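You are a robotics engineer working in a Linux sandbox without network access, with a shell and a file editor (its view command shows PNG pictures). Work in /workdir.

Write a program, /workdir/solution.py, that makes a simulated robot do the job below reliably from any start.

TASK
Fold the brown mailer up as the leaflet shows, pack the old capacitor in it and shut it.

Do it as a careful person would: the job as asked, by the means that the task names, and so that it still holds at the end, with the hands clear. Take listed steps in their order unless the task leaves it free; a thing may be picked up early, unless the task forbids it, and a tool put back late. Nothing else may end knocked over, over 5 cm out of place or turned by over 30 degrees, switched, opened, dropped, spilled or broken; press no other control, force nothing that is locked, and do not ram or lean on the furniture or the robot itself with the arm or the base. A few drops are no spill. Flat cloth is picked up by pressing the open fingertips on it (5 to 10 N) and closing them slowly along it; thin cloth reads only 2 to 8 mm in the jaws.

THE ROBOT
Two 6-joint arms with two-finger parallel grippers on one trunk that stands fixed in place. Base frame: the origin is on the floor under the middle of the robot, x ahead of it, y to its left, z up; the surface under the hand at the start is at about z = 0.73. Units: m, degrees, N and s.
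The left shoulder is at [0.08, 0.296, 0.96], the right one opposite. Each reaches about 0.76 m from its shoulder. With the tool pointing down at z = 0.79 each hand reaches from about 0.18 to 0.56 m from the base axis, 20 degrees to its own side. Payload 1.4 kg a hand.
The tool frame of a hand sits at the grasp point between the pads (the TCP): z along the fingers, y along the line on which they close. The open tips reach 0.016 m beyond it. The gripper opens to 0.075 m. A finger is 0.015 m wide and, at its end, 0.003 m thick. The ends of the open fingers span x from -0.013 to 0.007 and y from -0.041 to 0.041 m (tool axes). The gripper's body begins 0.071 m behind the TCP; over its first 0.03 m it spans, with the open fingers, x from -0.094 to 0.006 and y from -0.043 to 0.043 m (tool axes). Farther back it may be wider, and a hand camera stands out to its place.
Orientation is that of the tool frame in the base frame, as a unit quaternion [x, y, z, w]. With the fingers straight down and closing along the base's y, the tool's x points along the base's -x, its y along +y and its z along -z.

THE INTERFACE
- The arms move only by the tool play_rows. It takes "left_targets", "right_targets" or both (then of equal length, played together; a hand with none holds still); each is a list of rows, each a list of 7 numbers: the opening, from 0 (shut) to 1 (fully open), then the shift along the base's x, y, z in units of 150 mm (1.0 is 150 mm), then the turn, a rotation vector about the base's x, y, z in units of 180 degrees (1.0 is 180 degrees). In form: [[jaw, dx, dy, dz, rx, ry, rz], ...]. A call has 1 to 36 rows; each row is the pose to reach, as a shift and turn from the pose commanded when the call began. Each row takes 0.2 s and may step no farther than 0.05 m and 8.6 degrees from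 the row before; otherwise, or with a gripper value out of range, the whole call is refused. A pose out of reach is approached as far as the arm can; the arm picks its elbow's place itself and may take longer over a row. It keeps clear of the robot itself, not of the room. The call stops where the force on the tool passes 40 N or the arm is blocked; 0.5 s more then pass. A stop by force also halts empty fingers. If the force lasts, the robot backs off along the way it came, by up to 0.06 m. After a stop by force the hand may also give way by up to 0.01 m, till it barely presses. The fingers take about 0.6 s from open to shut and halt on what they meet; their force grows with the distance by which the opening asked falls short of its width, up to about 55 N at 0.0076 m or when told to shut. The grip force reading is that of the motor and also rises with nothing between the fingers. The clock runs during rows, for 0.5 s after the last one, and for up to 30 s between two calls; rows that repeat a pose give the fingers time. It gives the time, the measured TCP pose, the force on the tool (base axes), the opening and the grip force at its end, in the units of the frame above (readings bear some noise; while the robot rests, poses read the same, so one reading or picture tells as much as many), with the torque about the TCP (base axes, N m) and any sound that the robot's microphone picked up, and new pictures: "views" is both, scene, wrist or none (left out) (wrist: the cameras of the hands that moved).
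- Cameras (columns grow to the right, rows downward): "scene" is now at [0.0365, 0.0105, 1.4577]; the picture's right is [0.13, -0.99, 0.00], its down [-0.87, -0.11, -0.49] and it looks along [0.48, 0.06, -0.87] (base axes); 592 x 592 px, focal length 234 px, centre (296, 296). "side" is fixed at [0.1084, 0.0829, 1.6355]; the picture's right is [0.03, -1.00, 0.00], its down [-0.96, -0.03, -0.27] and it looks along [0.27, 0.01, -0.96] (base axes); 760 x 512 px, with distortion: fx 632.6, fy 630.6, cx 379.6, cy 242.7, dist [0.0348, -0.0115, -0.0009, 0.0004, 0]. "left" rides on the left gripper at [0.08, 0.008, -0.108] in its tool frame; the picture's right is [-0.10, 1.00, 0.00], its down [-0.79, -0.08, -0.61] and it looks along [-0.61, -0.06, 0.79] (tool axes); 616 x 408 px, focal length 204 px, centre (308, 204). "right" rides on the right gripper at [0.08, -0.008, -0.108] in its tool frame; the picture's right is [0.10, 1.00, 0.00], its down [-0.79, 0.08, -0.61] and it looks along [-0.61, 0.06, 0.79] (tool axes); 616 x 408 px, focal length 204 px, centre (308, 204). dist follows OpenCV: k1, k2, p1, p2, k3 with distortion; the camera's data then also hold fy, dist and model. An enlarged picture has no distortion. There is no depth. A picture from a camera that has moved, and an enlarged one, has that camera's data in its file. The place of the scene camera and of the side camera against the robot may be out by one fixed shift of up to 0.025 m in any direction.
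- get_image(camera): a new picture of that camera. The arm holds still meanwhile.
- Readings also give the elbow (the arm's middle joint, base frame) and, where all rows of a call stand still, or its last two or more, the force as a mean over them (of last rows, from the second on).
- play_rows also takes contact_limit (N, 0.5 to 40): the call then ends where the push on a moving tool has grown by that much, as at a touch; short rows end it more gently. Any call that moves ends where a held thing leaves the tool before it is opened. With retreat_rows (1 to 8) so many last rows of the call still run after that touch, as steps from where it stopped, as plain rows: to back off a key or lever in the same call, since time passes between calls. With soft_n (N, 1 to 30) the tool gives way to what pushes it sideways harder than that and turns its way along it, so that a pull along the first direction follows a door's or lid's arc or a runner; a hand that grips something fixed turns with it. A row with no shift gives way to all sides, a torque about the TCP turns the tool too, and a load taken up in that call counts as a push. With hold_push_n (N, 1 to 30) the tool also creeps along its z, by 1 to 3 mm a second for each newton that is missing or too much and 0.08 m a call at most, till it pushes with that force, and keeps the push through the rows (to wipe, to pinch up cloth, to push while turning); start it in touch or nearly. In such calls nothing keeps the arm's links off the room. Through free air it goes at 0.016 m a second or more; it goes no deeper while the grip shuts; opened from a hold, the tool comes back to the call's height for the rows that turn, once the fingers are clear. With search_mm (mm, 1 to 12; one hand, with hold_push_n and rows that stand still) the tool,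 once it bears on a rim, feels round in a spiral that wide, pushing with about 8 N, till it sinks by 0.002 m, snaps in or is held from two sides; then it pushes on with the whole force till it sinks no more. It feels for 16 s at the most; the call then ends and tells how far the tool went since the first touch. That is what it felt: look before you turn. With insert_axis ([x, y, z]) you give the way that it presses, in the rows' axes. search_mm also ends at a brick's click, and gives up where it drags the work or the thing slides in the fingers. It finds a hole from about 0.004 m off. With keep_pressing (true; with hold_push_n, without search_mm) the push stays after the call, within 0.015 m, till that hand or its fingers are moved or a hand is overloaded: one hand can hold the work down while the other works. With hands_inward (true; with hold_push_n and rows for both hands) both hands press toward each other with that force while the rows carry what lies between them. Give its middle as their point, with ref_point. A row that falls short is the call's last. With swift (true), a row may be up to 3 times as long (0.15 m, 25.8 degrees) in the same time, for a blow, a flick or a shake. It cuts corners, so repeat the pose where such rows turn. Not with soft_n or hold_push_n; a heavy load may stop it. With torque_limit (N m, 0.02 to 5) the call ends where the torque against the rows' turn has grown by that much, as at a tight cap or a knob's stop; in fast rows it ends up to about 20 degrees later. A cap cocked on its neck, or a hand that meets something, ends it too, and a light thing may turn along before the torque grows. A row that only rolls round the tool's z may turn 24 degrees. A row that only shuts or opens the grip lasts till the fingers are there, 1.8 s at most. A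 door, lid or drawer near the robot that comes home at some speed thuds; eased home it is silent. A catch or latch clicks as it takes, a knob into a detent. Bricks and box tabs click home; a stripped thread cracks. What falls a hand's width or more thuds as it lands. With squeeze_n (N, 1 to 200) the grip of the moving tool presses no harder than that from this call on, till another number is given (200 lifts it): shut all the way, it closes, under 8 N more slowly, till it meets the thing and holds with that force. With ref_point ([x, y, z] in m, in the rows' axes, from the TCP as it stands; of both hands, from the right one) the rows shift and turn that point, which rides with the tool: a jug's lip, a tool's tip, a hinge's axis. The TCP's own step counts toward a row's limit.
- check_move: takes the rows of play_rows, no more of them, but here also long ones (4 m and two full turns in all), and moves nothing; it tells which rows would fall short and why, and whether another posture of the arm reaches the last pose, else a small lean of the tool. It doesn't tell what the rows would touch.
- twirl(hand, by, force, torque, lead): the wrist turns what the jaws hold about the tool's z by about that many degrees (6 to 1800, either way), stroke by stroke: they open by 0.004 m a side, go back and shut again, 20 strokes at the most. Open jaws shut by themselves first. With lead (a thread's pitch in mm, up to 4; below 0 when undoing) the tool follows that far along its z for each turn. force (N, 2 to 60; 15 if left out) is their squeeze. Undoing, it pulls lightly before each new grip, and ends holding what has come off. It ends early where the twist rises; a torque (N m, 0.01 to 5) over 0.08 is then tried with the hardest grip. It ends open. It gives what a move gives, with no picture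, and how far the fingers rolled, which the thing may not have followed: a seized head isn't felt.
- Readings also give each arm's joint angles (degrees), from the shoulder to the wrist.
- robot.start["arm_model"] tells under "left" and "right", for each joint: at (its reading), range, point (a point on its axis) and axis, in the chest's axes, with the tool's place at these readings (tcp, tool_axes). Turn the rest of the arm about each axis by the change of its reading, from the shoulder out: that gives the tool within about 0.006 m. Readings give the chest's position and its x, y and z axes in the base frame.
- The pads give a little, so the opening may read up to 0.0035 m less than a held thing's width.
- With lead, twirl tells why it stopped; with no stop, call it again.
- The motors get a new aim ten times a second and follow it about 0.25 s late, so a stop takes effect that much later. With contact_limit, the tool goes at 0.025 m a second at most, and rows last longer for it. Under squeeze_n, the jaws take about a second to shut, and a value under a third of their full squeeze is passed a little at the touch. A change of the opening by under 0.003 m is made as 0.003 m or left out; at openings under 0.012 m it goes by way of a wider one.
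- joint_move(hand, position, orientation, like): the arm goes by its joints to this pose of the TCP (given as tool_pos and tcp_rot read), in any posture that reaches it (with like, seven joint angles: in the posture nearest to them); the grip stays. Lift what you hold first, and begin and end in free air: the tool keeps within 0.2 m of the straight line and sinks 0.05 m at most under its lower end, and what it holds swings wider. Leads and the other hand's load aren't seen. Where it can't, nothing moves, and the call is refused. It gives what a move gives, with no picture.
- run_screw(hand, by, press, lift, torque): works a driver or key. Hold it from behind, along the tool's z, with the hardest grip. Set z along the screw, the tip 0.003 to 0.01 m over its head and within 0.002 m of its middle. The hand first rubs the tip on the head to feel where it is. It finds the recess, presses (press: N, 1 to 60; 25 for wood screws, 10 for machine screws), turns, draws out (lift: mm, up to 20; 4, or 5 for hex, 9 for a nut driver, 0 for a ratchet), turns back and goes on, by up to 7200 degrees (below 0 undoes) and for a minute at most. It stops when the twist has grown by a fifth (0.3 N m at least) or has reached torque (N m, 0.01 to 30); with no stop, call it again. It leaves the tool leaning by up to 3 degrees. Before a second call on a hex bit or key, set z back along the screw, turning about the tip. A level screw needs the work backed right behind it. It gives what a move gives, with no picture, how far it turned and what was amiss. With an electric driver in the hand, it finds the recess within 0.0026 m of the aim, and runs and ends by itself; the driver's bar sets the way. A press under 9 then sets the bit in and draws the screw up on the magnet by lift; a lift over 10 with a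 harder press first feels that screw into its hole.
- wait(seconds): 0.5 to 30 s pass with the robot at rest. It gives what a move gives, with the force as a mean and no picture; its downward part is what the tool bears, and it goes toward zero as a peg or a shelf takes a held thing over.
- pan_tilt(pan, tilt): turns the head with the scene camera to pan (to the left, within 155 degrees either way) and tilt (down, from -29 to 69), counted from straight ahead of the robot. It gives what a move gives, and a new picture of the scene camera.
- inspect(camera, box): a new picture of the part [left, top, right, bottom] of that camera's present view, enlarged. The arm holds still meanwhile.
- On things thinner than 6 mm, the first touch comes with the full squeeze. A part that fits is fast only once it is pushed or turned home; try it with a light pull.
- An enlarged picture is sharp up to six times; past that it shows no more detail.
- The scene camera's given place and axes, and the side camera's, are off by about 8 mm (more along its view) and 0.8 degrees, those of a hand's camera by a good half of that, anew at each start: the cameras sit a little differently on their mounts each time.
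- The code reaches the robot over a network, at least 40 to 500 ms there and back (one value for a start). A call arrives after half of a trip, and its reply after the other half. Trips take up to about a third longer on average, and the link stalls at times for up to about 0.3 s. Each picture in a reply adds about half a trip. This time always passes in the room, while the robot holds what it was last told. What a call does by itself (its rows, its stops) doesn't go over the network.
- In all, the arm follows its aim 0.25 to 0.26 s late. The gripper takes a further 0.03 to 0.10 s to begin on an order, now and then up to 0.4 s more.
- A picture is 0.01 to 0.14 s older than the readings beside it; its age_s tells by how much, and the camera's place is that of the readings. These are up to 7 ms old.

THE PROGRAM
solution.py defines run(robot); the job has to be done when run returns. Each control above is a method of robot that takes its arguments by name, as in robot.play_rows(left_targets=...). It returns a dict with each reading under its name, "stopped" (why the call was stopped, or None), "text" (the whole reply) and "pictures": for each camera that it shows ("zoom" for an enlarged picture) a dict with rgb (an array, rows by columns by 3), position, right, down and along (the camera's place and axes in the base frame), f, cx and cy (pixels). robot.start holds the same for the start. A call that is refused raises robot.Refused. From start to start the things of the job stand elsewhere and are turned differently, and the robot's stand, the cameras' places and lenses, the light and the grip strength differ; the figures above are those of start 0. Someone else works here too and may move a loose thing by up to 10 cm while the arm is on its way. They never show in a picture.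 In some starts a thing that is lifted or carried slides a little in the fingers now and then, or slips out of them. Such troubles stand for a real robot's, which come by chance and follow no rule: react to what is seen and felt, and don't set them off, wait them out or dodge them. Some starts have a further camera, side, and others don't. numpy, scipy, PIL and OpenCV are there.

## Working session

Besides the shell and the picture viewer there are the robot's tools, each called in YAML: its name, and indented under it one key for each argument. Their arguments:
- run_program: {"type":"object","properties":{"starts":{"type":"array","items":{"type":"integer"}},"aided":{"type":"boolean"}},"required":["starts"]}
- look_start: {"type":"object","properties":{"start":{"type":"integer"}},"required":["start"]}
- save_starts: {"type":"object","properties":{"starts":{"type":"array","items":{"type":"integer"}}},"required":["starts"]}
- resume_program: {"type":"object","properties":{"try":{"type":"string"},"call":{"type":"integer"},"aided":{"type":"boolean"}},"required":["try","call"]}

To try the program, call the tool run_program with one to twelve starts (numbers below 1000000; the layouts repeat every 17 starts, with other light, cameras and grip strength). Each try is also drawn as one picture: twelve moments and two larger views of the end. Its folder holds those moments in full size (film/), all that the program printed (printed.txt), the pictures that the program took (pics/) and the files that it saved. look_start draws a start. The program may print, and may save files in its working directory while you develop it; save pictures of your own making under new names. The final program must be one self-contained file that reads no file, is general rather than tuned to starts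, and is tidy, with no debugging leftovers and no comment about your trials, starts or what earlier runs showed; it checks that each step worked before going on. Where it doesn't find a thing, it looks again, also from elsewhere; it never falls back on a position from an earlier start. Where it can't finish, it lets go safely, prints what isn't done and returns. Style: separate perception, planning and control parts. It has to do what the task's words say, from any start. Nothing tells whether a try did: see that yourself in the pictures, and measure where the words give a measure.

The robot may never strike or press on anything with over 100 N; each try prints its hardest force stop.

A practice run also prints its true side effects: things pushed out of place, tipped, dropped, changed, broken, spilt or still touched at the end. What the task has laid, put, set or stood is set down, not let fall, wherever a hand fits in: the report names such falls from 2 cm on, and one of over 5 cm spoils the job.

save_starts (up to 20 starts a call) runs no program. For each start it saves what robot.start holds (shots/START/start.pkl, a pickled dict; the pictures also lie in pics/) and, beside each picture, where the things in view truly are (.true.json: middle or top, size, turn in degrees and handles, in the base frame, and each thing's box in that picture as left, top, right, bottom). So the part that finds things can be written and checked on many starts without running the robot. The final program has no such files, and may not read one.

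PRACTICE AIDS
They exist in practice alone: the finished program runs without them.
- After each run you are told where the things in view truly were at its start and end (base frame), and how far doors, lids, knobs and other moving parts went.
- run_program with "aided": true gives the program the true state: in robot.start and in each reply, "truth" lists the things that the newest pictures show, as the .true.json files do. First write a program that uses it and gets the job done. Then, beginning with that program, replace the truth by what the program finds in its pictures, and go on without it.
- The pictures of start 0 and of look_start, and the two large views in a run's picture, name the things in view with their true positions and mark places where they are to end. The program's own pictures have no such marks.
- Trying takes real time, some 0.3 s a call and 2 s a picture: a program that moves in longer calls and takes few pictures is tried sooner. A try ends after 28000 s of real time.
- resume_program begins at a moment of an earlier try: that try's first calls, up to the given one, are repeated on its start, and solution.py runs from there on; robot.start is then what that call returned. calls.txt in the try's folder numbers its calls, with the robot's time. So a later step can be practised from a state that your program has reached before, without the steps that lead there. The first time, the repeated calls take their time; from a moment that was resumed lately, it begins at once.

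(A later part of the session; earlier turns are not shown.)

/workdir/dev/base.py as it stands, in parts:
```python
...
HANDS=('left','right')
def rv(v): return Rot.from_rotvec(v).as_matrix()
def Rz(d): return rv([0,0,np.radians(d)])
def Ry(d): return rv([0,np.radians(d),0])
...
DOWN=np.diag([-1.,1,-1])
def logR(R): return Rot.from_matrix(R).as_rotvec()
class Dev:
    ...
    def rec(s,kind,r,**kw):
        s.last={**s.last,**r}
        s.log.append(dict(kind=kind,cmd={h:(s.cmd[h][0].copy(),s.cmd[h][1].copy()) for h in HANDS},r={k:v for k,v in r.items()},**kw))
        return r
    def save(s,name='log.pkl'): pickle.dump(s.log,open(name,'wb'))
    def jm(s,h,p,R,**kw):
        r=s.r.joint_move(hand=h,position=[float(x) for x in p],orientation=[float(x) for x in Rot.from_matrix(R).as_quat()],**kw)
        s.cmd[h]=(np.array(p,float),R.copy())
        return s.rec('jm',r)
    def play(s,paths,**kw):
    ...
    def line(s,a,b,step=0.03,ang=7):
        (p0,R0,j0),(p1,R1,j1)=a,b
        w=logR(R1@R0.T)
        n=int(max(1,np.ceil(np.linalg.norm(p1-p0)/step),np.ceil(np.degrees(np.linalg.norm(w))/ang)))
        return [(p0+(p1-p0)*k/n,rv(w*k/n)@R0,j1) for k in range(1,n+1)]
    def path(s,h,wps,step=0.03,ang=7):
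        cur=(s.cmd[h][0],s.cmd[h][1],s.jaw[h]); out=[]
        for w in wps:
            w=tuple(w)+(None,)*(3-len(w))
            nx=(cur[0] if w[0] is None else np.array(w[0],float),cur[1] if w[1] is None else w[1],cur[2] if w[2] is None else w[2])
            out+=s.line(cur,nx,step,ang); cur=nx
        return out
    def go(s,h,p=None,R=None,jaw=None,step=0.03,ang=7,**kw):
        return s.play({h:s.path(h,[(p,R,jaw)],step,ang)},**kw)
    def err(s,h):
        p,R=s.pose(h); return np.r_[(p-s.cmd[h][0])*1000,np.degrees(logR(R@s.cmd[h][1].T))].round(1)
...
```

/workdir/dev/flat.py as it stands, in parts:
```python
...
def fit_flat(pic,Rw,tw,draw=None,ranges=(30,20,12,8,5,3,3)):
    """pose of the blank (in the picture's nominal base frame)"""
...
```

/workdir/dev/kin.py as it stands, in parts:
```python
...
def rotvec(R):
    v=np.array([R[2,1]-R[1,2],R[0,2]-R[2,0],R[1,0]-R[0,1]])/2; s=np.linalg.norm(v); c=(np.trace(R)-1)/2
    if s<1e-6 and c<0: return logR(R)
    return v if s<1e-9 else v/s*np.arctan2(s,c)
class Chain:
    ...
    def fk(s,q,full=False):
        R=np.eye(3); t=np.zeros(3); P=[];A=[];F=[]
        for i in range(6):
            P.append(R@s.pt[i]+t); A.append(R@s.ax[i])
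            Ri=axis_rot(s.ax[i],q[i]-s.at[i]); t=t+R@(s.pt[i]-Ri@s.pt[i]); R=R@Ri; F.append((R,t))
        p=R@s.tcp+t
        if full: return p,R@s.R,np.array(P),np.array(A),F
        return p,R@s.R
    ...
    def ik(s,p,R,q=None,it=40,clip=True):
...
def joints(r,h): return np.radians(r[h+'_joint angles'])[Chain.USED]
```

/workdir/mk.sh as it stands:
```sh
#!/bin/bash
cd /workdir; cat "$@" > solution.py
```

```bash
cd /workdir; cat > tmp/t2.py <<'E'
exec(open('dev/base.py').read());exec(open('dev/kin.py').read());exec(open('dev/flat.py').read())
import json,sys;sys.path.insert(0,'tmp');from mont import mont
np.set_printoptions(precision=1,suppress=True,linewidth=200)
out={}
for sid in (12,15):
    st=pickle.load(open(f'shots/{sid}/start.pkl','rb'));L=pickle.load(open(f'runs/005_start{sid}/log.pkl','rb'))
    m=json.load(open(f'shots/{sid}/pics/000_scene.true.json'))['things'][0]
    R0=Rz(m['yaw']);t0=np.array(m['centre'])+[0,0,0.0005]
    for h in HANDS:
        K=Chain(st,h); qp=None; rows=[]
        for i,e in enumerate(L):
            if e['kind']!='img' or e['cam']!=h: continue
            r=L[i-1]['r']; q=joints(r,h); qc,_=K.ik(*e['cmd'][h],q); pic=e['r']['pictures'][h]
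            R,t,n,sd=fit_flat(pic,R0,t0)
            DR=R0@R.T; tcp=np.array(r[h+'_tool_pos']); Rt=K.fk(q)[1]
            dp=(DR@(tcp-t)+t0-tcp)*1000; dr=np.degrees(logR(DR))
            rows.append(dict(q=q,qc=qc,qp=qp,dp=dp,dr=dr,n=n,sd=sd,F=r[h+'_mean force'],q0=joints(L[i-2]['r'],h)))
            if sid==12 and h=='left' or sid==15 and h=='right': print(h[0],n,'%.2f'%sd,'q',np.degrees(q).round().astype(int),'q-qc',np.degrees(q-qc),'dir',None if qp is None else ''.join('+' if x>0 else '-' for x in q-qp),'dp',dp,'dr_tool',Rt.T@dr)
            qp=q
        out[sid,h]=rows
pickle.dump(out,open('tmp/cal.pkl','wb'))
E
python3 tmp/t2.py
```

```text
l 152 0.37 q [ 33  54  68  64  78 -18] q-qc [-0.3 -1.3  1.5 -1.2  0.4  0.4] dir None dp [-3.2 -0.2  0.8] dr_tool [-0.4 -0.4 -0.2]
l 181 0.29 q [ 50  38  96   4 111  12] q-qc [-0.3  0.5 -0.5  0.5 -0.6 -0.3] dir +-+-++ dp [-3.7  0.1 -5.6] dr_tool [-0.2 -0.   1.1]
l 216 0.34 q [ 34  32 104  27  62 -27] q-qc [ 0.1 -0.6  0.5 -0.6  0.3  0.2] dir --++-- dp [-6.3  1.2 -0.6] dr_tool [-0.3  0.1  0.4]
l 249 0.42 q [ 49  30 103  18  85  85] q-qc [-0.2  0.5  1.  -1.  -0.3 -0.4] dir +---++ dp [ 2.2 -2.3 -0.7] dr_tool [-0.5 -1.1  0.5]
l 203 0.39 q [23 40 96 20 61 76] q-qc [ 0.2 -1.1  1.  -0.8  0.8  0.6] dir -+-+-- dp [ 1.6 -3.9  2.5] dr_tool [-0.3 -1.1  0.3]
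l 270 0.36 q [ 51  19 132 -12  98  66] q-qc [-0.2  1.  -0.9  1.  -0.5  0.6] dir +-+-+- dp [-1.5 -3.1 -0.8] dr_tool [-0.6 -0.9  0.8]
l 208 0.37 q [47 52 52 57 90 45] q-qc [ 0.1 -1.1  1.1 -0.8  0.4  0.5] dir -+-+-- dp [-3.4 -4.6 -2.4] dr_tool [-0.7 -0.6  0.7]
l 221 0.37 q [32 39 88 57 69 44] q-qc [ 0.2  0.9  0.1 -0.6  0.7  0.7] dir --+--- dp [-0.3 -6.4  1.2] dr_tool [-0.4 -0.9  0.1]
l 159 0.25 q [ 42  32 108  -4 101  78] q-qc [-0.2 -0.9 -0.4  0.6 -0.5 -0.4] dir +-+-++ dp [ 1.6 -2.5  0. ] dr_tool [-0.5 -0.9  0.9]
l 220 0.46 q [ 47  32 104  19 114 -42] q-qc [-0.1  0.9 -0.4  0.5 -0.4  0.5] dir +--++- dp [-5.2  4.2 -4.8] dr_tool [0.2 0.3 0.6]
l 139 0.32 q [ 50  49  64  30  82 -35] q-qc [-0.3 -1.2  1.2 -0.9  0.6 -0.4] dir ++-+-+ dp [-2.1  5.3 -7. ] dr_tool [0.4 0.7 0.7]
l 142 0.23 q [ 46  44  92   2  70 -19] q-qc [ 0.1  1.  -0.   0.2  0.3 -0.5] dir --+--+ dp [-5.5  3.2 -5.8] dr_tool [0.3 0.8 0.9]
l 220 0.41 q [ 55  42  82  51 101  -8] q-qc [-0.4 -0.8  0.1 -0.1 -0.7 -0.7] dir +--+++ dp [-4.6  0.7 -2.4] dr_tool [-0.3  0.3  0.1]
l 200 0.36 q [ 46  36  87  32  96 -52] q-qc [ 0.1  1.2 -0.6  0.5  0.3  0.4] dir --+--- dp [-6.3  3.8 -4.6] dr_tool [0.4 0.3 0.7]
l 128 0.30 q [37 52 78 10 68 42] q-qc [ 0.2 -0.9 -0.4  0.7  0.4 -0.5] dir -+---+ dp [-3.1 -2.4 -0.8] dr_tool [-0.7 -0.2  0.6]
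l 179 0.33 q [ 55  66  38  54 102  -4] q-qc [-0.2 -0.6  0.1 -0.1 -0.8  0.4] dir ++-++- dp [-4.2  2.5 -5.9] dr_tool [-0.4  0.2  0.4]
l 241 0.28 q [ 40  26 103  27  87 -24] q-qc [ 0.2  0.6  0.  -0.   0.3  0.4] dir --+--- dp [-6.7  1.  -3. ] dr_tool [-0.   0.1  0.6]
l 154 0.31 q [52 43 87 24 74  9] q-qc [-0.1 -0.4  0.2  0.3  0.3 -0.1] dir ++---+ dp [-3.4  2.  -2.7] dr_tool [-0.9  0.1  0.4]
l 191 0.34 q [33 51 56 69 96 76] q-qc [ 0.2 -0.6  0.6 -0.4 -0.4 -0.4] dir -+-+++ dp [ 1.4 -6.5 -0.4] dr_tool [-0.3 -0.7  0.5]
l 148 0.32 q [ 42  45  86  31  70 -72] q-qc [-0.1 -0.8  0.4 -0.2  0.6  0.5] dir +-+--- dp [-1.7  8.8 -3.7] dr_tool [0.4 0.5 0.1]
l 167 0.41 q [ 46  44  84  51  92 -61] q-qc [-0.2  0.6  1.  -0.4 -0.4 -0.3] dir +--+++ dp [-3.7  6.1 -1.8] dr_tool [0.3 0.2 0.2]
l 239 0.44 q [45 55 67 61 83 82] q-qc [-0.2  1.  -0.1  0.2  0.4 -0.6] dir -+-+-+ dp [ 3.7 -3.4 -3. ] dr_tool [-0.2 -1.1  0.2]
r 208 0.38 q [ 54  49  79  34 110  72] q-qc [-0.  -0.8  0.4 -0.2 -0.4 -0.4] dir None dp [-7.1  8.9  4.5] dr_tool [-2.8 -1.4  0.2]
r 145 0.41 q [ 65  51  75  57  97 -81] q-qc [-0.2  0.8  0.  -0.3 -0.4  0.5] dir ++-+-- dp [-4.5  5.9  2. ] dr_tool [ 2.8 -0.3 -0.4]
r 148 0.29 q [ 63  47  80  28 101 -77] q-qc [ 0.3  1.1 -0.6  0.9 -0.2 -0.2] dir --+-++ dp [-9.   5.3  5.3] dr_tool [ 2.6 -1.  -0.7]
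r 179 0.40 q [42 62 67 44 54 24] q-qc [ 0.3  1.4 -0.9  0.7  0.5 -0.7] dir -+-+-+ dp [-8.5  4.4  1.2] dr_tool [-0.3 -2.2 -2.5]
r 227 0.28 q [ 38  59  43  69  67 -30] q-qc [ 0.3  1.   0.8 -0.5 -0.4  0.5] dir ---++- dp [-5.6  4.1  0.5] dr_tool [ 1.2 -2.2 -2.1]
r 210 0.33 q [62 60 59 41 99  6] q-qc [-0.  -1.   0.6 -0.3 -0.6 -0.5] dir +++-++ dp [-10.3   6.4   2.4] dr_tool [-0.2 -3.1 -0.6]
r 227 0.27 q [ 48  27 106  26  68 -26] q-qc [ 0.2  0.9 -0.7 -0.2  0.4  0.7] dir --+--- dp [-6.   3.5  4.2] dr_tool [ 1.1 -2.3 -2. ]
r 182 0.24 q [44 60 50 43 66 38] q-qc [ 0.3 -0.7 -0.2  0.4 -0.3 -0.5] dir -+-+-+ dp [-10.1   6.2   4.5] dr_tool [-1.3 -2.2 -2.2]
r 218 0.37 q [ 69  35  94  46 112 -59] q-qc [-0.   0.  -0.2  0.2 -0.1  0. ] dir +-+++- dp [-8.9  6.4  3.4] dr_tool [ 2.6 -1.4  0.1]
r 245 0.38 q [ 60  50  74  50 106  70] q-qc [ 0.1  0.4  0.4 -0.6  0.2 -0.7] dir -+-+-+ dp [-10.4   9.8   1.5] dr_tool [-2.8 -1.8 -0.5]
r 174 0.34 q [ 64  31 112  22  98 -63] q-qc [-0.   0.   0.1 -0.1  0.  -0.1] dir +-+--- dp [-5.7  4.8  6. ] dr_tool [ 2.5 -1.3 -0.6]
r 264 0.34 q [ 60  40  93  34 106  46] q-qc [ 0.  -1.   1.6 -1.6 -1.  -0.8] dir -+-+++ dp [-10.8   8.2   2.5] dr_tool [-2.3 -2.6 -0.4]
r 230 0.27 q [ 40  27 102  43  81  78] q-qc [ 0.1  0.3  1.3 -1.8  0.1 -0.4] dir --++-+ dp [-5.3  8.4  4.5] dr_tool [-2.8 -1.4 -1.5]
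r 254 0.32 q [ 65  48  84  28 126  87] q-qc [-0.  -1.4  2.3 -1.8 -0.6 -0.5] dir ++--++ dp [-9.7  9.4  4.4] dr_tool [-2.7 -0.7  0.8]
r 225 0.39 q [ 56  48  69  65 103  90] q-qc [ 0.2 -1.1  2.7 -2.2  0.3 -0.2] dir -+-+-+ dp [-7.8 11.   1.3] dr_tool [-3.2 -0.8 -0.4]
r 236 0.42 q [33 72 37 80 73 23] q-qc [-0.1 -2.   2.9 -2.  -0.4  0.3] dir -+-+-- dp [-2.7  6.3 -2.2] dr_tool [-0.6 -3.2 -1.9]
r 248 0.38 q [54 49 74 60 95 76] q-qc [-0.   0.1  2.3 -2.3 -0.7 -0.5] dir +-+-++ dp [-6.7  9.   1.4] dr_tool [-2.9 -1.4 -0.8]
r 158 0.29 q [46 46 94 -1 90 74] q-qc [ 0.2 -0.8  0.2 -0.8  0.1  0.3] dir --+--- dp [-9.7  7.8  9.2] dr_tool [-2.8 -1.2 -1. ]
r 149 0.33 q [ 69  58  86   3 129 -74] q-qc [-0.2  1.2 -0.7  1.7 -0.7  0.8] dir ++-++- dp [-8.9  2.1  5.4] dr_tool [ 2.1 -1.   0.8]
r 216 0.38 q [ 61  47  72  45  96 -12] q-qc [ 0.1  1.1 -0.1 -0.1 -0.1 -0.6] dir ---+-+ dp [-9.8  6.9  2.9] dr_tool [ 0.7 -2.9 -0.8]
r 180 0.24 q [ 51  36  92  12 100  -9] q-qc [ 0.1  0.7  0.4  0.1 -1.1 -0.5] dir --+-++ dp [-9.4  5.4  6.1] dr_tool [-0.  -3.1 -0.6]
r 198 0.23 q [ 29  34 129  -4  45  67] q-qc [ 0.1 -0.1  0.2 -0.9  0.1 -0.4] dir --+--+ dp [-6.7  1.9  6.9] dr_tool [-1.5 -1.1 -3. ]
```

```bash
cd /workdir; cat > tmp/t3.py <<'E'
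exec(open('dev/base.py').read());exec(open('dev/kin.py').read())
from scipy.optimize import least_squares
np.set_printoptions(precision=2,suppress=True,linewidth=200)
import json
out=pickle.load(open('tmp/cal.pkl','rb'))
def grav(K,q):
    p,R,P,A,F=K.fk(q,True)
    ms=[(1,(P[1]+P[2])/2,1.4),(2,(P[2]+P[3])/2,1.0),(3,(P[3]+P[4])/2,0.45),(4,P[5],0.4),(5,p+R@[-0.044,0,-0.09],0.7)]
    return np.array([sum(np.cross(c-P[j],[0,0,-9.81*m])@A[j] for i,c,m in ms if i>=j) for j in range(6)])
for mode in ('off','off+grav','off+grav+dir','off+grav+sgn'):
  print(mode)
  for (sid,h),rows in out.items():
    st=pickle.load(open(f'shots/{sid}/start.pkl','rb'));K=Chain(st,h)
    c=np.array(json.load(open(f'shots/{sid}/pics/000_scene.true.json'))['things'][0]['centre'])
    rows=[r for r in rows if r['n']>110 and r['qp'] is not None and abs(r['dp']).max()<25]
    for r in rows: r['g']=grav(K,r['q'])
    def res(x,pr=True):
        o=[]
        for r in rows:
            dq=np.radians(x[:6])
            if 'grav' in mode: dq=dq+np.radians(x[12:18])*r['g']
            if 'dir' in mode: dq=dq+np.radians(x[18:24])*np.sign(r['q']-r['qp'])
            if 'sgn' in mode: dq=dq+np.radians(x[18:24])*np.tanh(r['g']/0.05)
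            p,R=K.fk(r['q']+dq); p0,R0=K.fk(r['q'])
            p=p+R@x[6:9]/1000; R=R@rv(np.radians(x[9:12]))
            o.append(np.r_[(p-p0)*1000-r['dp'],(np.degrees(rotvec(R@R0.T))-r['dr'])*4])
        o=np.array(o)
        return np.r_[o.ravel(),x[:6]/3,x[6:9]/3,x[9:12]/0.5,x[12:]/1] if pr else o
    x=least_squares(res,np.zeros(24)).x; o=res(x,False)
    print(sid,h,len(rows),'rms',o.std(0)/[1,1,1,4,4,4],'off',x[:6],'cam',x[6:12],'\n     ',x[12:18],x[18:])
E
python3 tmp/t3.py
```

```text
off
12 left 21 rms [1.1  1.3  0.87 0.19 0.14 0.28] off [-0.07  0.64 -0.34  0.25  0.56 -0.46] cam [ 2.95 -6.21 -1.76  0.23 -0.43  0.15] 
      [0. 0. 0. 0. 0. 0.] [0. 0. 0. 0. 0. 0.]
12 right 21 rms [1.65 1.54 1.31 0.25 0.17 0.18] off [ 0.07 -1.03  2.23 -3.   -0.2   3.  ] cam [ 4.05  1.96 -2.36  0.1   0.16  0.04] 
      [0. 0. 0. 0. 0. 0.] [0. 0. 0. 0. 0. 0.]
15 left 21 rms [1.14 1.45 0.69 0.18 0.19 0.21] off [-0.34  0.68 -0.66  1.14  0.81  1.78] cam [ 2.24 -1.24  7.   -0.52 -0.34 -0.02] 
      [0. 0. 0. 0. 0. 0.] [0. 0. 0. 0. 0. 0.]
15 right 21 rms [1.65 1.65 1.39 0.19 0.2  0.13] off [ 1.27 -1.16  2.5  -3.91  0.58  0.1 ] cam [ 2.89  0.94 -4.16 -0.2  -0.45 -0.02] 
      [0. 0. 0. 0. 0. 0.] [0. 0. 0. 0. 0. 0.]
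off+grav
12 left 21 rms [1.12 1.19 0.83 0.13 0.1  0.28] off [-0.08  0.   -0.1   0.12  0.55 -0.46] cam [ 2.92 -6.19 -0.25  0.23 -0.45  0.15] 
      [ 0.    0.03 -0.03  0.5   0.32  0.01] [0. 0. 0. 0. 0. 0.]
12 right 21 rms [1.44 1.25 1.03 0.24 0.19 0.19] off [ 0.07 -2.3   2.08 -2.86 -0.18  3.  ] cam [ 3.72  2.17 -1.13  0.06  0.13  0.04] 
      [-0.    0.1   0.06  0.06  0.56 -0.01] [0. 0. 0. 0. 0. 0.]
15 left 21 rms [0.91 1.28 0.6  0.18 0.14 0.21] off [-0.32  0.28 -0.94  1.07  0.85  1.79] cam [ 2.28 -1.21  8.   -0.49 -0.33 -0.02] 
      [-0.    0.03  0.05  0.49 -0.26 -0.01] [0. 0. 0. 0. 0. 0.]
15 right 21 rms [1.35 1.49 0.93 0.24 0.18 0.14] off [ 1.28 -2.77  2.34 -3.87  0.59  0.11] cam [ 2.59  0.99 -3.03 -0.22 -0.44 -0.02] 
      [ 0.    0.12  0.08 -0.08  0.43  0.  ] [0. 0. 0. 0. 0. 0.]
off+grav+dir
12 left 21 rms [0.78 0.69 0.81 0.12 0.11 0.28] off [-0.06  0.13 -0.25  0.09  0.55 -0.45] cam [ 2.59 -6.21 -1.36  0.25 -0.48  0.14] 
      [ 0.    0.04 -0.02  0.41  0.17  0.  ] [-0.15 -0.04 -0.05 -0.05 -0.1  -0.09]
12 right 21 rms [1.34 1.24 1.02 0.24 0.19 0.16] off [ 0.07 -2.24  2.16 -2.91 -0.15  3.  ] cam [ 3.5   2.27 -1.44  0.04  0.11  0.04] 
      [ 0.    0.1   0.05  0.12  0.68 -0.  ] [-0.07 -0.02 -0.05  0.02  0.02  0.02]
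15 left 21 rms [0.53 0.83 0.65 0.16 0.14 0.18] off [-0.27  0.65 -1.35  1.1   0.86  1.83] cam [ 2.22 -1.05  6.62 -0.47 -0.43 -0.03] 
      [-0.    0.02  0.11  0.28 -0.21 -0.  ] [-0.21 -0.05 -0.03 -0.07 -0.07 -0.11]
15 right 21 rms [1.28 1.48 0.9  0.24 0.18 0.11] off [ 1.26 -2.35  2.19 -3.93  0.59  0.12] cam [ 2.49  1.   -3.32 -0.23 -0.44 -0.02] 
      [ 0.    0.08  0.12 -0.04  0.47  0.  ] [-0.04  0.02 -0.08 -0.03  0.   -0.01]
off+grav+sgn
12 left 21 rms [1.05 1.12 0.78 0.12 0.12 0.29] off [-0.08 -0.01 -0.12  0.15  0.57 -0.46] cam [ 2.9  -6.2  -0.11  0.24 -0.45  0.15] 
      [-0.    0.03 -0.03  0.53 -0.75  0.01] [-0.   -0.   -0.01 -0.03  0.23  0.11]
12 right 21 rms [1.41 1.28 1.03 0.23 0.17 0.19] off [ 0.07 -2.11  1.92 -2.9  -0.19  2.99] cam [ 3.74  2.05 -1.08  0.09  0.13  0.04] 
      [-0.    0.11  0.05 -0.13  0.44 -0.  ] [ 0.   -0.23  0.21  0.17  0.03 -0.09]
15 left 21 rms [0.86 1.2  0.6  0.17 0.13 0.21] off [-0.32  0.24 -0.77  1.09  0.87  1.8 ] cam [ 2.22 -1.21  8.08 -0.48 -0.35 -0.02] 
      [-0.    0.03  0.03  0.34 -1.15 -0.01] [ 0.    0.03 -0.09  0.15  0.21 -0.12]
15 right 21 rms [1.3  1.5  0.96 0.24 0.16 0.14] off [ 1.28 -2.52  2.09 -3.89  0.62  0.11] cam [ 2.63  0.97 -2.99 -0.22 -0.43 -0.02] 
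      [-0.    0.12  0.08 -0.17 -0.1   0.  ] [-0.   -0.28  0.23  0.1   0.15  0.02]
```

```bash
cd /workdir
cat > dev/e3.py <<'E'
def run(robot):
    D=Dev(robot)
    D.jm('right',[0.3,-0.35,0.98],DOWN)
    h='left'; K=Chain(robot.start,h)
    R=Rz(-40)@DOWN
    D.jm(h,[0.40,0.0,0.85],R)
    def show(tag):
        q=joints(D.last,h); qc,_=K.ik(*D.cmd[h],q)
        print(tag,'t%.1f'%D.last['time_s'],'err',D.err(h),'dq',np.degrees(q-qc).round(1),'F',D.last[h+'_wrist_force'],'z',D.last[h+'_tool_pos'][2])
    show('jm')
    u=Rz(-40)
    for ax in (0,1,2):
        for d in (0.03,0.002,0.002,-0.002,-0.002,-0.004,-0.004,-0.02):
            D.go(h,D.cmd[h][0]+u[:,ax]*d,jaw=0,step=0.01); show('ax%d %+.3f'%(ax,d))
    D.rec('w',robot.wait(seconds=3)); show('wait')
    D.go(h,[0.40,0,0.76],step=0.01);show('down')
    for k in range(7):
        D.go(h,D.cmd[h][0]+[0,0,-0.005],step=0.005); show('press')
    for k in range(4):
        D.go(h,D.cmd[h][0]+[0,0,0.008],step=0.005); show('rel')
    print([ (t['name'],t['centre']) for t in D.last['truth'][:2]])
    D.save()
E
./mk.sh dev/base.py dev/kin.py dev/e3.py
```

```text
(no output)
```

run_program:
  starts: [12]
  aided: true

```text
start 12: the program ran to its end; ended at 50 s after 39 calls; force stops 0; side effects: none; picture: runs/006_start12/film.png
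truly, at the start (base frame, m): brown mailer middle [0.408, -0.046, 0.731], turned -96.0 degrees; old capacitor middle [0.505, -0.298, 0.746], turned -76.0 degrees; brown mailer inside top [0.412, -0.046, 0.733], turned -96.0 degrees; brown mailer left front ear middle [0.343, 0.076, 0.731], turned to -0.0 degrees (shut 90.0, open 0.0); brown mailer left outer wall middle [0.421, 0.073, 0.731], turned to -0.0 degrees (shut 90.0, open 0.0); brown mailer front wall middle [0.329, -0.037, 0.731], turned to 0.0 degrees (shut 90.0, open 0.0); brown mailer left wall top middle [0.424, 0.101, 0.731], turned to 0.0 degrees (shut 90.0, open 0.0); brown mailer left inner wall middle [0.427, 0.129, 0.731], turned to 0.0 degrees (shut 90.0, open 0.0); brown mailer left back ear middle [0.498, 0.059, 0.731], turned to 0.0 degrees (shut 90.0, open 0.0); brown mailer right inner wall middle [0.389, -0.221, 0.731], turned to 0.0 degrees (shut 90.0, open 0.0); brown mailer right front ear middle [0.318, -0.15, 0.731], turned to -0.0 degrees (shut 90.0, open 0.0); brown mailer right wall top middle [0.392, -0.193, 0.731], turned to 0.0 degrees (shut 90.0, open 0.0); brown mailer back wall middle [0.487, -0.054, 0.731], turned to -0.0 degrees (shut 90.0, open 0.0); brown mailer right outer wall middle [0.395, -0.164, 0.731], turned to -0.0 degrees (shut 90.0, open 0.0); brown mailer right back ear middle [0.473, -0.167, 0.731], turned to 0.0 degrees (shut 90.0, open 0.0); brown mailer left lid wing middle [0.577, 0.037, 0.731], turned to 0.0 degrees (shut 90.0, open 0.0)
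truly, at the end (base frame, m): brown mailer middle [0.408, -0.046, 0.731], turned -96.0 degrees; old capacitor middle [0.505, -0.298, 0.746], turned -76.0 degrees; brown mailer inside top [0.412, -0.046, 0.733], turned -96.0 degrees; brown mailer left outer wall middle [0.421, 0.073, 0.731], turned to 0.0 degrees (shut 90.0, open 0.0); brown mailer front wall middle [0.329, -0.037, 0.732], turned to 0.0 degrees (shut 90.0, open 0.0); brown mailer left front ear middle [0.343, 0.076, 0.732], turned to 0.0 degrees (shut 90.0, open 0.0); brown mailer left wall top middle [0.424, 0.101, 0.731], turned to -0.0 degrees (shut 90.0, open 0.0); brown mailer back wall middle [0.487, -0.054, 0.731], turned to -0.0 degrees (shut 90.0, open 0.0); brown mailer left back ear middle [0.498, 0.058, 0.732], turned to 0.0 degrees (shut 90.0, open 0.0); brown mailer left inner wall middle [0.427, 0.129, 0.731], turned to -0.0 degrees (shut 90.0, open 0.0); brown mailer right outer wall middle [0.395, -0.164, 0.731], turned to -0.0 degrees (shut 90.0, open 0.0); brown mailer right front ear middle [0.318, -0.15, 0.732], turned to -0.0 degrees (shut 90.0, open 0.0); brown mailer left lid wing middle [0.577, 0.037, 0.731], turned to 0.0 degrees (shut 90.0, open 0.0); brown mailer lid middle [0.565, -0.063, 0.731], turned to 0.0 degrees (shut 90.0, open 0.0); brown mailer right back ear middle [0.473, -0.167, 0.731], turned to -0.0 degrees (shut 90.0, open 0.0); brown mailer right wall top middle [0.392, -0.193, 0.731], turned to 0.0 degrees (shut 90.0, open 0.0)
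truly, parts that move: brown mailer left front ear turns from 90 (shut) to 0 (open) degrees: -0 at the start, -0 to -0 on the way, 0 at the end; brown mailer left outer wall turns from 90 (shut) to 0 (open) degrees: -0 at the start, -0 to -0 on the way, 0 at the end; brown mailer front wall turns from 90 (shut) to 0 (open) degrees: 0 at the start, 0 to 0 on the way, 0 at the end; brown mailer left wall top turns from 90 (shut) to 0 (open) degrees: 0 at the start, 0 to 0 on the way, -0 at the end; brown mailer left inner wall turns from 90 (shut) to 0 (open) degrees: 0 at the start, 0 to 0 on the way, -0 at the end; brown mailer left back ear turns from 90 (shut) to 0 (open) degrees: 0 at the start, 0 to 0 on the way, 0 at the end; brown mailer right inner wall turns from 90 (shut) to 0 (open) degrees: 0 at the start, 0 to 0 on the way, 0 at the end; brown mailer right front ear turns from 90 (shut) to 0 (open) degrees: -0 at the start, -0 to -0 on the way, -0 at the end
 6.4 -3.1 -0.3 -0.5] F [2.6, -2.1, -0.4] z 0.8432
ax2 +0.030 t22.2 err [ -7.9   8.1 -11.1   0.5   1.   -0.2] dq [-0.2 -3.5  9.4 -4.8 -0.3 -0.4] F [-5.0, 4.1, -2.9] z 0.8689
ax2 +0.002 t23.2 err [-6.3  6.3 -7.1  0.   0.5 -0.2] dq [-0.2 -3.7  8.7 -4.5 -0.3 -0.4] F [5.1, -3.2, 0.0] z 0.8749
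ax2 +0.002 t24.2 err [-6.3  6.7 -7.4  0.1  0.6 -0.2] dq [-0.2 -3.8  8.9 -4.6 -0.3 -0.4] F [-2.2, 0.9, -1.1] z 0.8766
ax2 -0.002 t25.2 err [-5.9  6.3 -5.4  0.   0.5 -0.2] dq [-0.2 -3.6  8.2 -4.1 -0.3 -0.4] F [2.7, -2.7, 0.8] z 0.8766
ax2 -0.002 t26.3 err [-6.6  6.2 -4.7  0.   0.5 -0.2] dq [-0.2 -3.6  8.  -4.  -0.3 -0.4] F [9.4, -6.8, 1.1] z 0.8753
ax2 -0.004 t27.3 err [-6.4  6.1 -4.   0.   0.5 -0.2] dq [-0.2 -3.4  7.3 -3.5 -0.3 -0.4] F [5.2, -3.6, 0.9] z 0.872
ax2 -0.004 t28.3 err [-6.3  6.1 -4.1  0.   0.5 -0.2] dq [-0.2 -3.2  7.1 -3.5 -0.3 -0.4] F [9.4, -7.7, 1.7] z 0.8679
ax2 -0.020 t29.7 err [-6.2  5.7 -3.6 -0.1  0.5 -0.2] dq [-0.1 -2.8  6.1 -3.2 -0.3 -0.3] F [-1.9, 3.3, -0.4] z 0.8484
wait t33.5 err [-6.1  5.7 -3.5 -0.1  0.4 -0.2] dq [-0.1 -2.9  6.2 -3.2 -0.3 -0.3] F [1.5, -0.5, 0.9] z 0.8485
down t36.4 err [-2.8  3.4  7.5 -1.  -0.6 -0.2] dq [-0.2 -3.3  4.7 -2.4 -0.3 -0.3] F [1.7, -1.6, 0.6] z 0.7675
press t37.6 err [-2.9  3.2  7.5 -0.8 -0.6 -0.2] dq [-0.1 -3.2  4.5 -2.3 -0.3 -0.3] F [-0.4, 1.2, 1.8] z 0.7625
press t38.8 err [-2.7  2.9  8.3 -1.  -0.6 -0.2] dq [-0.1 -3.3  4.5 -2.3 -0.3 -0.3] F [1.3, 0.5, 1.3] z 0.7583
press t40.0 err [-2.8  3.8  8.  -0.9 -0.5 -0.1] dq [-0.2 -3.3  4.6 -2.2 -0.3 -0.3] F [-3.6, 3.9, 2.3] z 0.753
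press t41.2 err [-3.1  3.3 10.6 -0.8 -0.6 -0.1] dq [-0.1 -3.7  4.5 -1.9 -0.3 -0.3] F [-0.7, -0.3, 4.3] z 0.7506
press t42.5 err [-3.3  3.1 15.3 -0.8 -0.6 -0.1] dq [-0.1 -4.1  4.4 -1.3 -0.3 -0.3] F [-3.0, 4.1, 6.3] z 0.7503
press t43.7 err [-3.2  3.2 20.1 -0.8 -0.6 -0.1] dq [-0.1 -4.7  4.3 -0.6 -0.3 -0.3] F [-1.7, 1.1, 7.5] z 0.7501
press t44.9 err [-3.3  3.1 25.  -0.8 -0.6 -0.1] dq [-0.1 -5.2  4.3  0.  -0.3 -0.3] F [-3.0, 2.9, 9.4] z 0.75
rel t46.1 err [-3.   3.  17.5 -0.8 -0.6 -0.1] dq [-0.1 -4.3  4.3 -1.  -0.3 -0.3] F [-1.9, 1.4, 5.7] z 0.7505
rel t47.4 err [-3.   3.  10.  -0.8 -0.6 -0.1] dq [-0.1 -3.6  4.5 -2.  -0.3 -0.3] F [2.1, -0.9, 3.8] z 0.751
rel t48.6 err [-3.3  3.6  2.  -0.8 -0.5 -0.1] dq [-0.1 -2.7  4.8 -2.9 -0.3 -0.3] F [-2.3, 2.8, 2.1] z 0.751
rel t49.8 err [-5.8  5.8 -4.7 -0.3  0.1 -0.2] dq [-0.1 -2.   5.  -3.2 -0.2 -0.3] F [0.1, 0.1, -0.5] z 0.7523
[('brown mailer', [0.408, -0.046, 0.731]), ('old capacitor', [0.505, -0.298, 0.746])]
```

```bash
cd /workdir; cat $(ls -d runs/* | tail -1)/printed.txt | head -28
```

```text
jm t2.5 err [ 0.4 -0.1  4.4 -0.7 -0.1  0.5] dq [-0.2 -0.8  0.4 -0.1 -0.4  0.3] F [-8.9, 9.0, -1.1] z 0.8544
ax0 +0.030 t3.9 err [-4.5  3.6  4.2 -0.9 -0.4  0.5] dq [ -0.1 -16.3  17.1  -0.2  -0.3   0.4] F [-3.2, 2.9, 0.3] z 0.8542
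ax0 +0.002 t5.0 err [-5.2  4.6  3.7 -1.  -0.6  0.5] dq [-0.1 -7.8 14.3  0.  -0.3  0.4] F [-3.1, 1.7, -0.4] z 0.8537
ax0 +0.002 t6.0 err [-6.2  5.2  3.8 -1.1 -0.7  0.5] dq [-0.1 -2.   2.5  0.2 -0.3  0.4] F [-2.4, 1.3, 0.9] z 0.8538
ax0 -0.002 t7.0 err [-5.9  4.9  0.6 -0.7 -0.2  0.5] dq [-0.1 -7.5 14.6 -0.1 -0.3  0.4] F [-0.1, 0.1, 0.6] z 0.8506
ax0 -0.002 t8.0 err [-7.8  6.8 -7.   0.3  0.8  0.5] dq [-0.1 -8.5 18.6 -1.7 -0.3  0.4] F [2.5, -2.1, -1.3] z 0.843
ax0 -0.004 t9.1 err [-7.4  6.5 -7.5  0.3  0.8  0.5] dq [ -0.1 -14.8  27.1  -5.   -0.3   0.4] F [6.8, -5.7, 0.1] z 0.8425
ax0 -0.004 t10.3 err [-8.3  7.  -8.4  0.5  1.   0.5] dq [-0.1 -8.4 19.1 -7.6 -0.3  0.4] F [-1.4, 2.2, -0.8] z 0.8416
ax0 -0.020 t11.7 err [-7.3  6.5 -7.2  0.3  0.8  0.5] dq [-0.2 -2.3  6.1 -3.  -0.3  0.3] F [7.8, -6.0, -1.1] z 0.8428
ax1 +0.030 t13.1 err [-10.    4.6  -7.7   0.4   1.    0.3] dq [ 0.1 -2.4  6.5 -3.1 -0.3  0.4] F [-0.1, -0.7, -0.4] z 0.8423
ax1 +0.002 t14.1 err [-9.9  4.6 -7.6  0.4  1.   0.2] dq [ 0.2 -2.4  6.6 -3.1 -0.3  0.4] F [-2.8, 1.1, -1.4] z 0.8424
ax1 +0.002 t15.1 err [-9.6  4.8 -7.6  0.3  0.9  0.2] dq [ 0.1 -2.5  6.6 -3.2 -0.3  0.4] F [1.0, -1.5, -1.3] z 0.8424
ax1 -0.002 t16.1 err [-9.3  5.6 -7.5  0.3  0.9  0.1] dq [ 0.1 -2.4  6.6 -3.1 -0.3  0.2] F [-1.5, 1.8, -0.6] z 0.8425
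ax1 -0.002 t17.1 err [-8.3  6.7 -7.4  0.3  0.9  0.1] dq [-0.1 -2.4  6.5 -3.1 -0.3 -0.1] F [-1.0, 1.3, -1.2] z 0.8426
ax1 -0.004 t18.1 err [-6.5  8.5 -7.   0.3  0.8 -0.1] dq [-0.4 -2.4  6.4 -3.1 -0.3 -0.4] F [3.7, -1.7, -1.0] z 0.843
ax1 -0.004 t19.2 err [-6.9  7.7 -7.   0.3  0.8 -0.3] dq [-0.3 -2.4  6.3 -3.  -0.3 -0.6] F [2.8, -1.8, 0.5] z 0.843
ax1 -0.020 t20.6 err [-7.1  7.6 -6.8  0.3  0.8 -0.2] dq [-0.2 -2.5  6.4 -3.1 -0.3 -0.5] F [2.6, -2.1, -0.4] z 0.8432
ax2 +0.030 t22.2 err [ -7.9   8.1 -11.1   0.5   1.   -0.2] dq [-0.2 -3.5  9.4 -4.8 -0.3 -0.4] F [-5.0, 4.1, -2.9] z 0.8689
ax2 +0.002 t23.2 err [-6.3  6.3 -7.1  0.   0.5 -0.2] dq [-0.2 -3.7  8.7 -4.5 -0.3 -0.4] F [5.1, -3.2, 0.0] z 0.8749
ax2 +0.002 t24.2 err [-6.3  6.7 -7.4  0.1  0.6 -0.2] dq [-0.2 -3.8  8.9 -4.6 -0.3 -0.4] F [-2.2, 0.9, -1.1] z 0.8766
ax2 -0.002 t25.2 err [-5.9  6.3 -5.4  0.   0.5 -0.2] dq [-0.2 -3.6  8.2 -4.1 -0.3 -0.4] F [2.7, -2.7, 0.8] z 0.8766
ax2 -0.002 t26.3 err [-6.6  6.2 -4.7  0.   0.5 -0.2] dq [-0.2 -3.6  8.  -4.  -0.3 -0.4] F [9.4, -6.8, 1.1] z 0.8753
ax2 -0.004 t27.3 err [-6.4  6.1 -4.   0.   0.5 -0.2] dq [-0.2 -3.4  7.3 -3.5 -0.3 -0.4] F [5.2, -3.6, 0.9] z 0.872
ax2 -0.004 t28.3 err [-6.3  6.1 -4.1  0.   0.5 -0.2] dq [-0.2 -3.2  7.1 -3.5 -0.3 -0.4] F [9.4, -7.7, 1.7] z 0.8679
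ax2 -0.020 t29.7 err [-6.2  5.7 -3.6 -0.1  0.5 -0.2] dq [-0.1 -2.8  6.1 -3.2 -0.3 -0.3] F [-1.9, 3.3, -0.4] z 0.8484
wait t33.5 err [-6.1  5.7 -3.5 -0.1  0.4 -0.2] dq [-0.1 -2.9  6.2 -3.2 -0.3 -0.3] F [1.5, -0.5, 0.9] z 0.8485
down t36.4 err [-2.8  3.4  7.5 -1.  -0.6 -0.2] dq [-0.2 -3.3  4.7 -2.4 -0.3 -0.3] F [1.7, -1.6, 0.6] z 0.7675
press t37.6 err [-2.9  3.2  7.5 -0.8 -0.6 -0.2] dq [-0.1 -3.2  4.5 -2.3 -0.3 -0.3] F [-0.4, 1.2, 1.8] z 0.7625
```

```bash
cd /workdir; cat > dev/e4.py <<'E'
def run(robot):
    D=Dev(robot); rng=np.random.default_rng(2)
    K={h:Chain(robot.start,h) for h in HANDS}; q0={}
    for h,sg in (('left',1),('right',-1)):
        D.jm(h,[0.35,sg*0.2,0.92],Rz(-sg*20)@Ry(-25)@DOWN)
    out=[]
    for rad,z in ((0.33,0.88),(0.46,0.86)):
      for h,sg in (('left',1),('right',-1)):
        q0[h]=K[h].ik(np.array([0.06,sg*0.3,z])+Rz(-sg*20)@[rad,0,0],Rz(-sg*20)@Ry(-25)@DOWN,joints(D.last,h))[0]
      q={h:q0[h].copy() for h in HANDS}
      for k in range(40):
        P={}
        amp=[3,0.8,0.8,1.5][k%4]
        for h in HANDS:
            q[h]=q0[h]+0.8*(q[h]-q0[h])*(amp<2)+np.radians(rng.uniform(-1,1,6)*amp)+0.2*(q[h]-q0[h])
            P[h]=D.path(h,[K[h].fk(q[h])+(0,)],step=0.01)
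        D.play(P)
        out.append({h:(q[h].copy(),joints(D.last,h)) for h in HANDS})
    pickle.dump(out,open('fr.pkl','wb'))
E
./mk.sh dev/base.py dev/kin.py dev/e4.py
```

```text
(no output)
```

run_program:
  starts: [11]

```text
start 11: the program ran to its end; ended at 91 s after 82 calls; force stops 0; side effects: none; picture: runs/007_start11/film.png
truly, at the start (base frame, m): brown mailer middle [0.443, 0.049, 0.731], turned -59.0 degrees; old capacitor middle [0.435, -0.309, 0.746], turned 135.0 degrees; brown mailer inside top [0.447, 0.051, 0.733], turned -59.0 degrees; brown mailer right front ear middle [0.435, -0.089, 0.731], turned to -0.0 degrees (shut 90.0, open 0.0); brown mailer front wall middle [0.375, 0.008, 0.731], turned to 0.0 degrees (shut 90.0, open 0.0); brown mailer left inner wall middle [0.352, 0.2, 0.731], turned to 0.0 degrees (shut 90.0, open 0.0); brown mailer right outer wall middle [0.505, -0.053, 0.731], turned to -0.0 degrees (shut 90.0, open 0.0); brown mailer right wall top middle [0.519, -0.078, 0.731], turned to 0.0 degrees (shut 90.0, open 0.0); brown mailer left wall top middle [0.367, 0.175, 0.731], turned to 0.0 degrees (shut 90.0, open 0.0); brown mailer right inner wall middle [0.534, -0.102, 0.731], turned to 0.0 degrees (shut 90.0, open 0.0); brown mailer left back ear middle [0.452, 0.186, 0.731], turned to 0.0 degrees (shut 90.0, open 0.0); brown mailer left lid wing middle [0.527, 0.217, 0.731], turned to 0.0 degrees (shut 90.0, open 0.0); brown mailer left front ear middle [0.318, 0.106, 0.731], turned to -0.0 degrees (shut 90.0, open 0.0); brown mailer left outer wall middle [0.382, 0.151, 0.731], turned to -0.0 degrees (shut 90.0, open 0.0); brown mailer right back ear middle [0.569, -0.008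, 0.731], turned to 0.0 degrees (shut 90.0, open 0.0)
truly, at the end (base frame, m): brown mailer middle [0.443, 0.049, 0.731], turned -59.0 degrees; old capacitor middle [0.435, -0.309, 0.746], turned 135.0 degrees; brown mailer inside top [0.447, 0.051, 0.733], turned -59.0 degrees; brown mailer left back ear middle [0.452, 0.186, 0.731], turned to 0.0 degrees (shut 90.0, open 0.0); brown mailer left lid wing middle [0.527, 0.217, 0.731], turned to 0.0 degrees (shut 90.0, open 0.0); brown mailer right front ear middle [0.435, -0.089, 0.731], turned to -0.0 degrees (shut 90.0, open 0.0); brown mailer right inner wall middle [0.534, -0.102, 0.731], turned to 0.0 degrees (shut 90.0, open 0.0); brown mailer right wall top middle [0.519, -0.078, 0.731], turned to 0.0 degrees (shut 90.0, open 0.0); brown mailer back wall middle [0.511, 0.09, 0.731], turned to -0.0 degrees (shut 90.0, open 0.0); brown mailer left outer wall middle [0.382, 0.151, 0.731], turned to -0.0 degrees (shut 90.0, open 0.0); brown mailer right outer wall middle [0.505, -0.053, 0.731], turned to -0.0 degrees (shut 90.0, open 0.0); brown mailer left wall top middle [0.367, 0.175, 0.731], turned to 0.0 degrees (shut 90.0, open 0.0); brown mailer lid middle [0.578, 0.13, 0.731], turned to -0.0 degrees (shut 90.0, open 0.0); brown mailer left inner wall middle [0.352, 0.2, 0.731], turned to 0.0 degrees (shut 90.0, open 0.0); brown mailer right back ear middle [0.569, -0.008, 0.731], turned to 0.0 degrees (shut 90.0, open 0.0); brown mailer tuck flap middle [0.642, 0.168, 0.731], turned to -0.0 degrees (shut 90.0, open 0.0)
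truly, parts that move: brown mailer right front ear turns from 90 (shut) to 0 (open) degrees: -0 at the start, -0 to -0 on the way, -0 at the end; brown mailer front wall turns from 90 (shut) to 0 (open) degrees: 0 at the start, 0 to 0 on the way, 0 at the end; brown mailer left inner wall turns from 90 (shut) to 0 (open) degrees: 0 at the start, 0 to 0 on the way, 0 at the end; brown mailer right outer wall turns from 90 (shut) to 0 (open) degrees: -0 at the start, -0 to -0 on the way, -0 at the end; brown mailer right wall top turns from 90 (shut) to 0 (open) degrees: 0 at the start, 0 to 0 on the way, 0 at the end; brown mailer left wall top turns from 90 (shut) to 0 (open) degrees: 0 at the start, 0 to 0 on the way, 0 at the end; brown mailer right inner wall turns from 90 (shut) to 0 (open) degrees: 0 at the start, 0 to 0 on the way, 0 at the end; brown mailer left back ear turns from 90 (shut) to 0 (open) degrees: 0 at the start, 0 to 0 on the way, 0 at the end
```

```bash
cd /workdir; cat > tmp/t4.py <<'E'
import pickle,numpy as np,glob,cv2
o=pickle.load(open(sorted(glob.glob('runs/*/fr.pkl'))[-1],'rb'))
im=np.full((600,1800,3),255,np.uint8)
for r,h in enumerate(('left','right')):
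    qc=np.degrees([e[h][0] for e in o]);q=np.degrees([e[h][1] for e in o])
    for j in range(6):
        cx,cy=150+300*j,150+300*r
        for g in (-2,-1,0,1,2):
            cv2.line(im,(cx-140,cy-g*60),(cx+140,cy-g*60),(200,200,200)); cv2.line(im,(cx+g*40,cy-140),(cx+g*40,cy+140),(200,200,200))
        for k in range(1,len(q)):
            cv2.circle(im,(int(cx+40*np.clip(qc[k,j]-q[k-1,j],-3.5,3.5)),int(cy-60*(qc[k,j]-q[k,j]))),3,(255,0,0) if k<40 else (0,0,255),-1)
cv2.imwrite('tmp/a.png',im)
E
python3 tmp/t4.py
```

```text
(no output)
```

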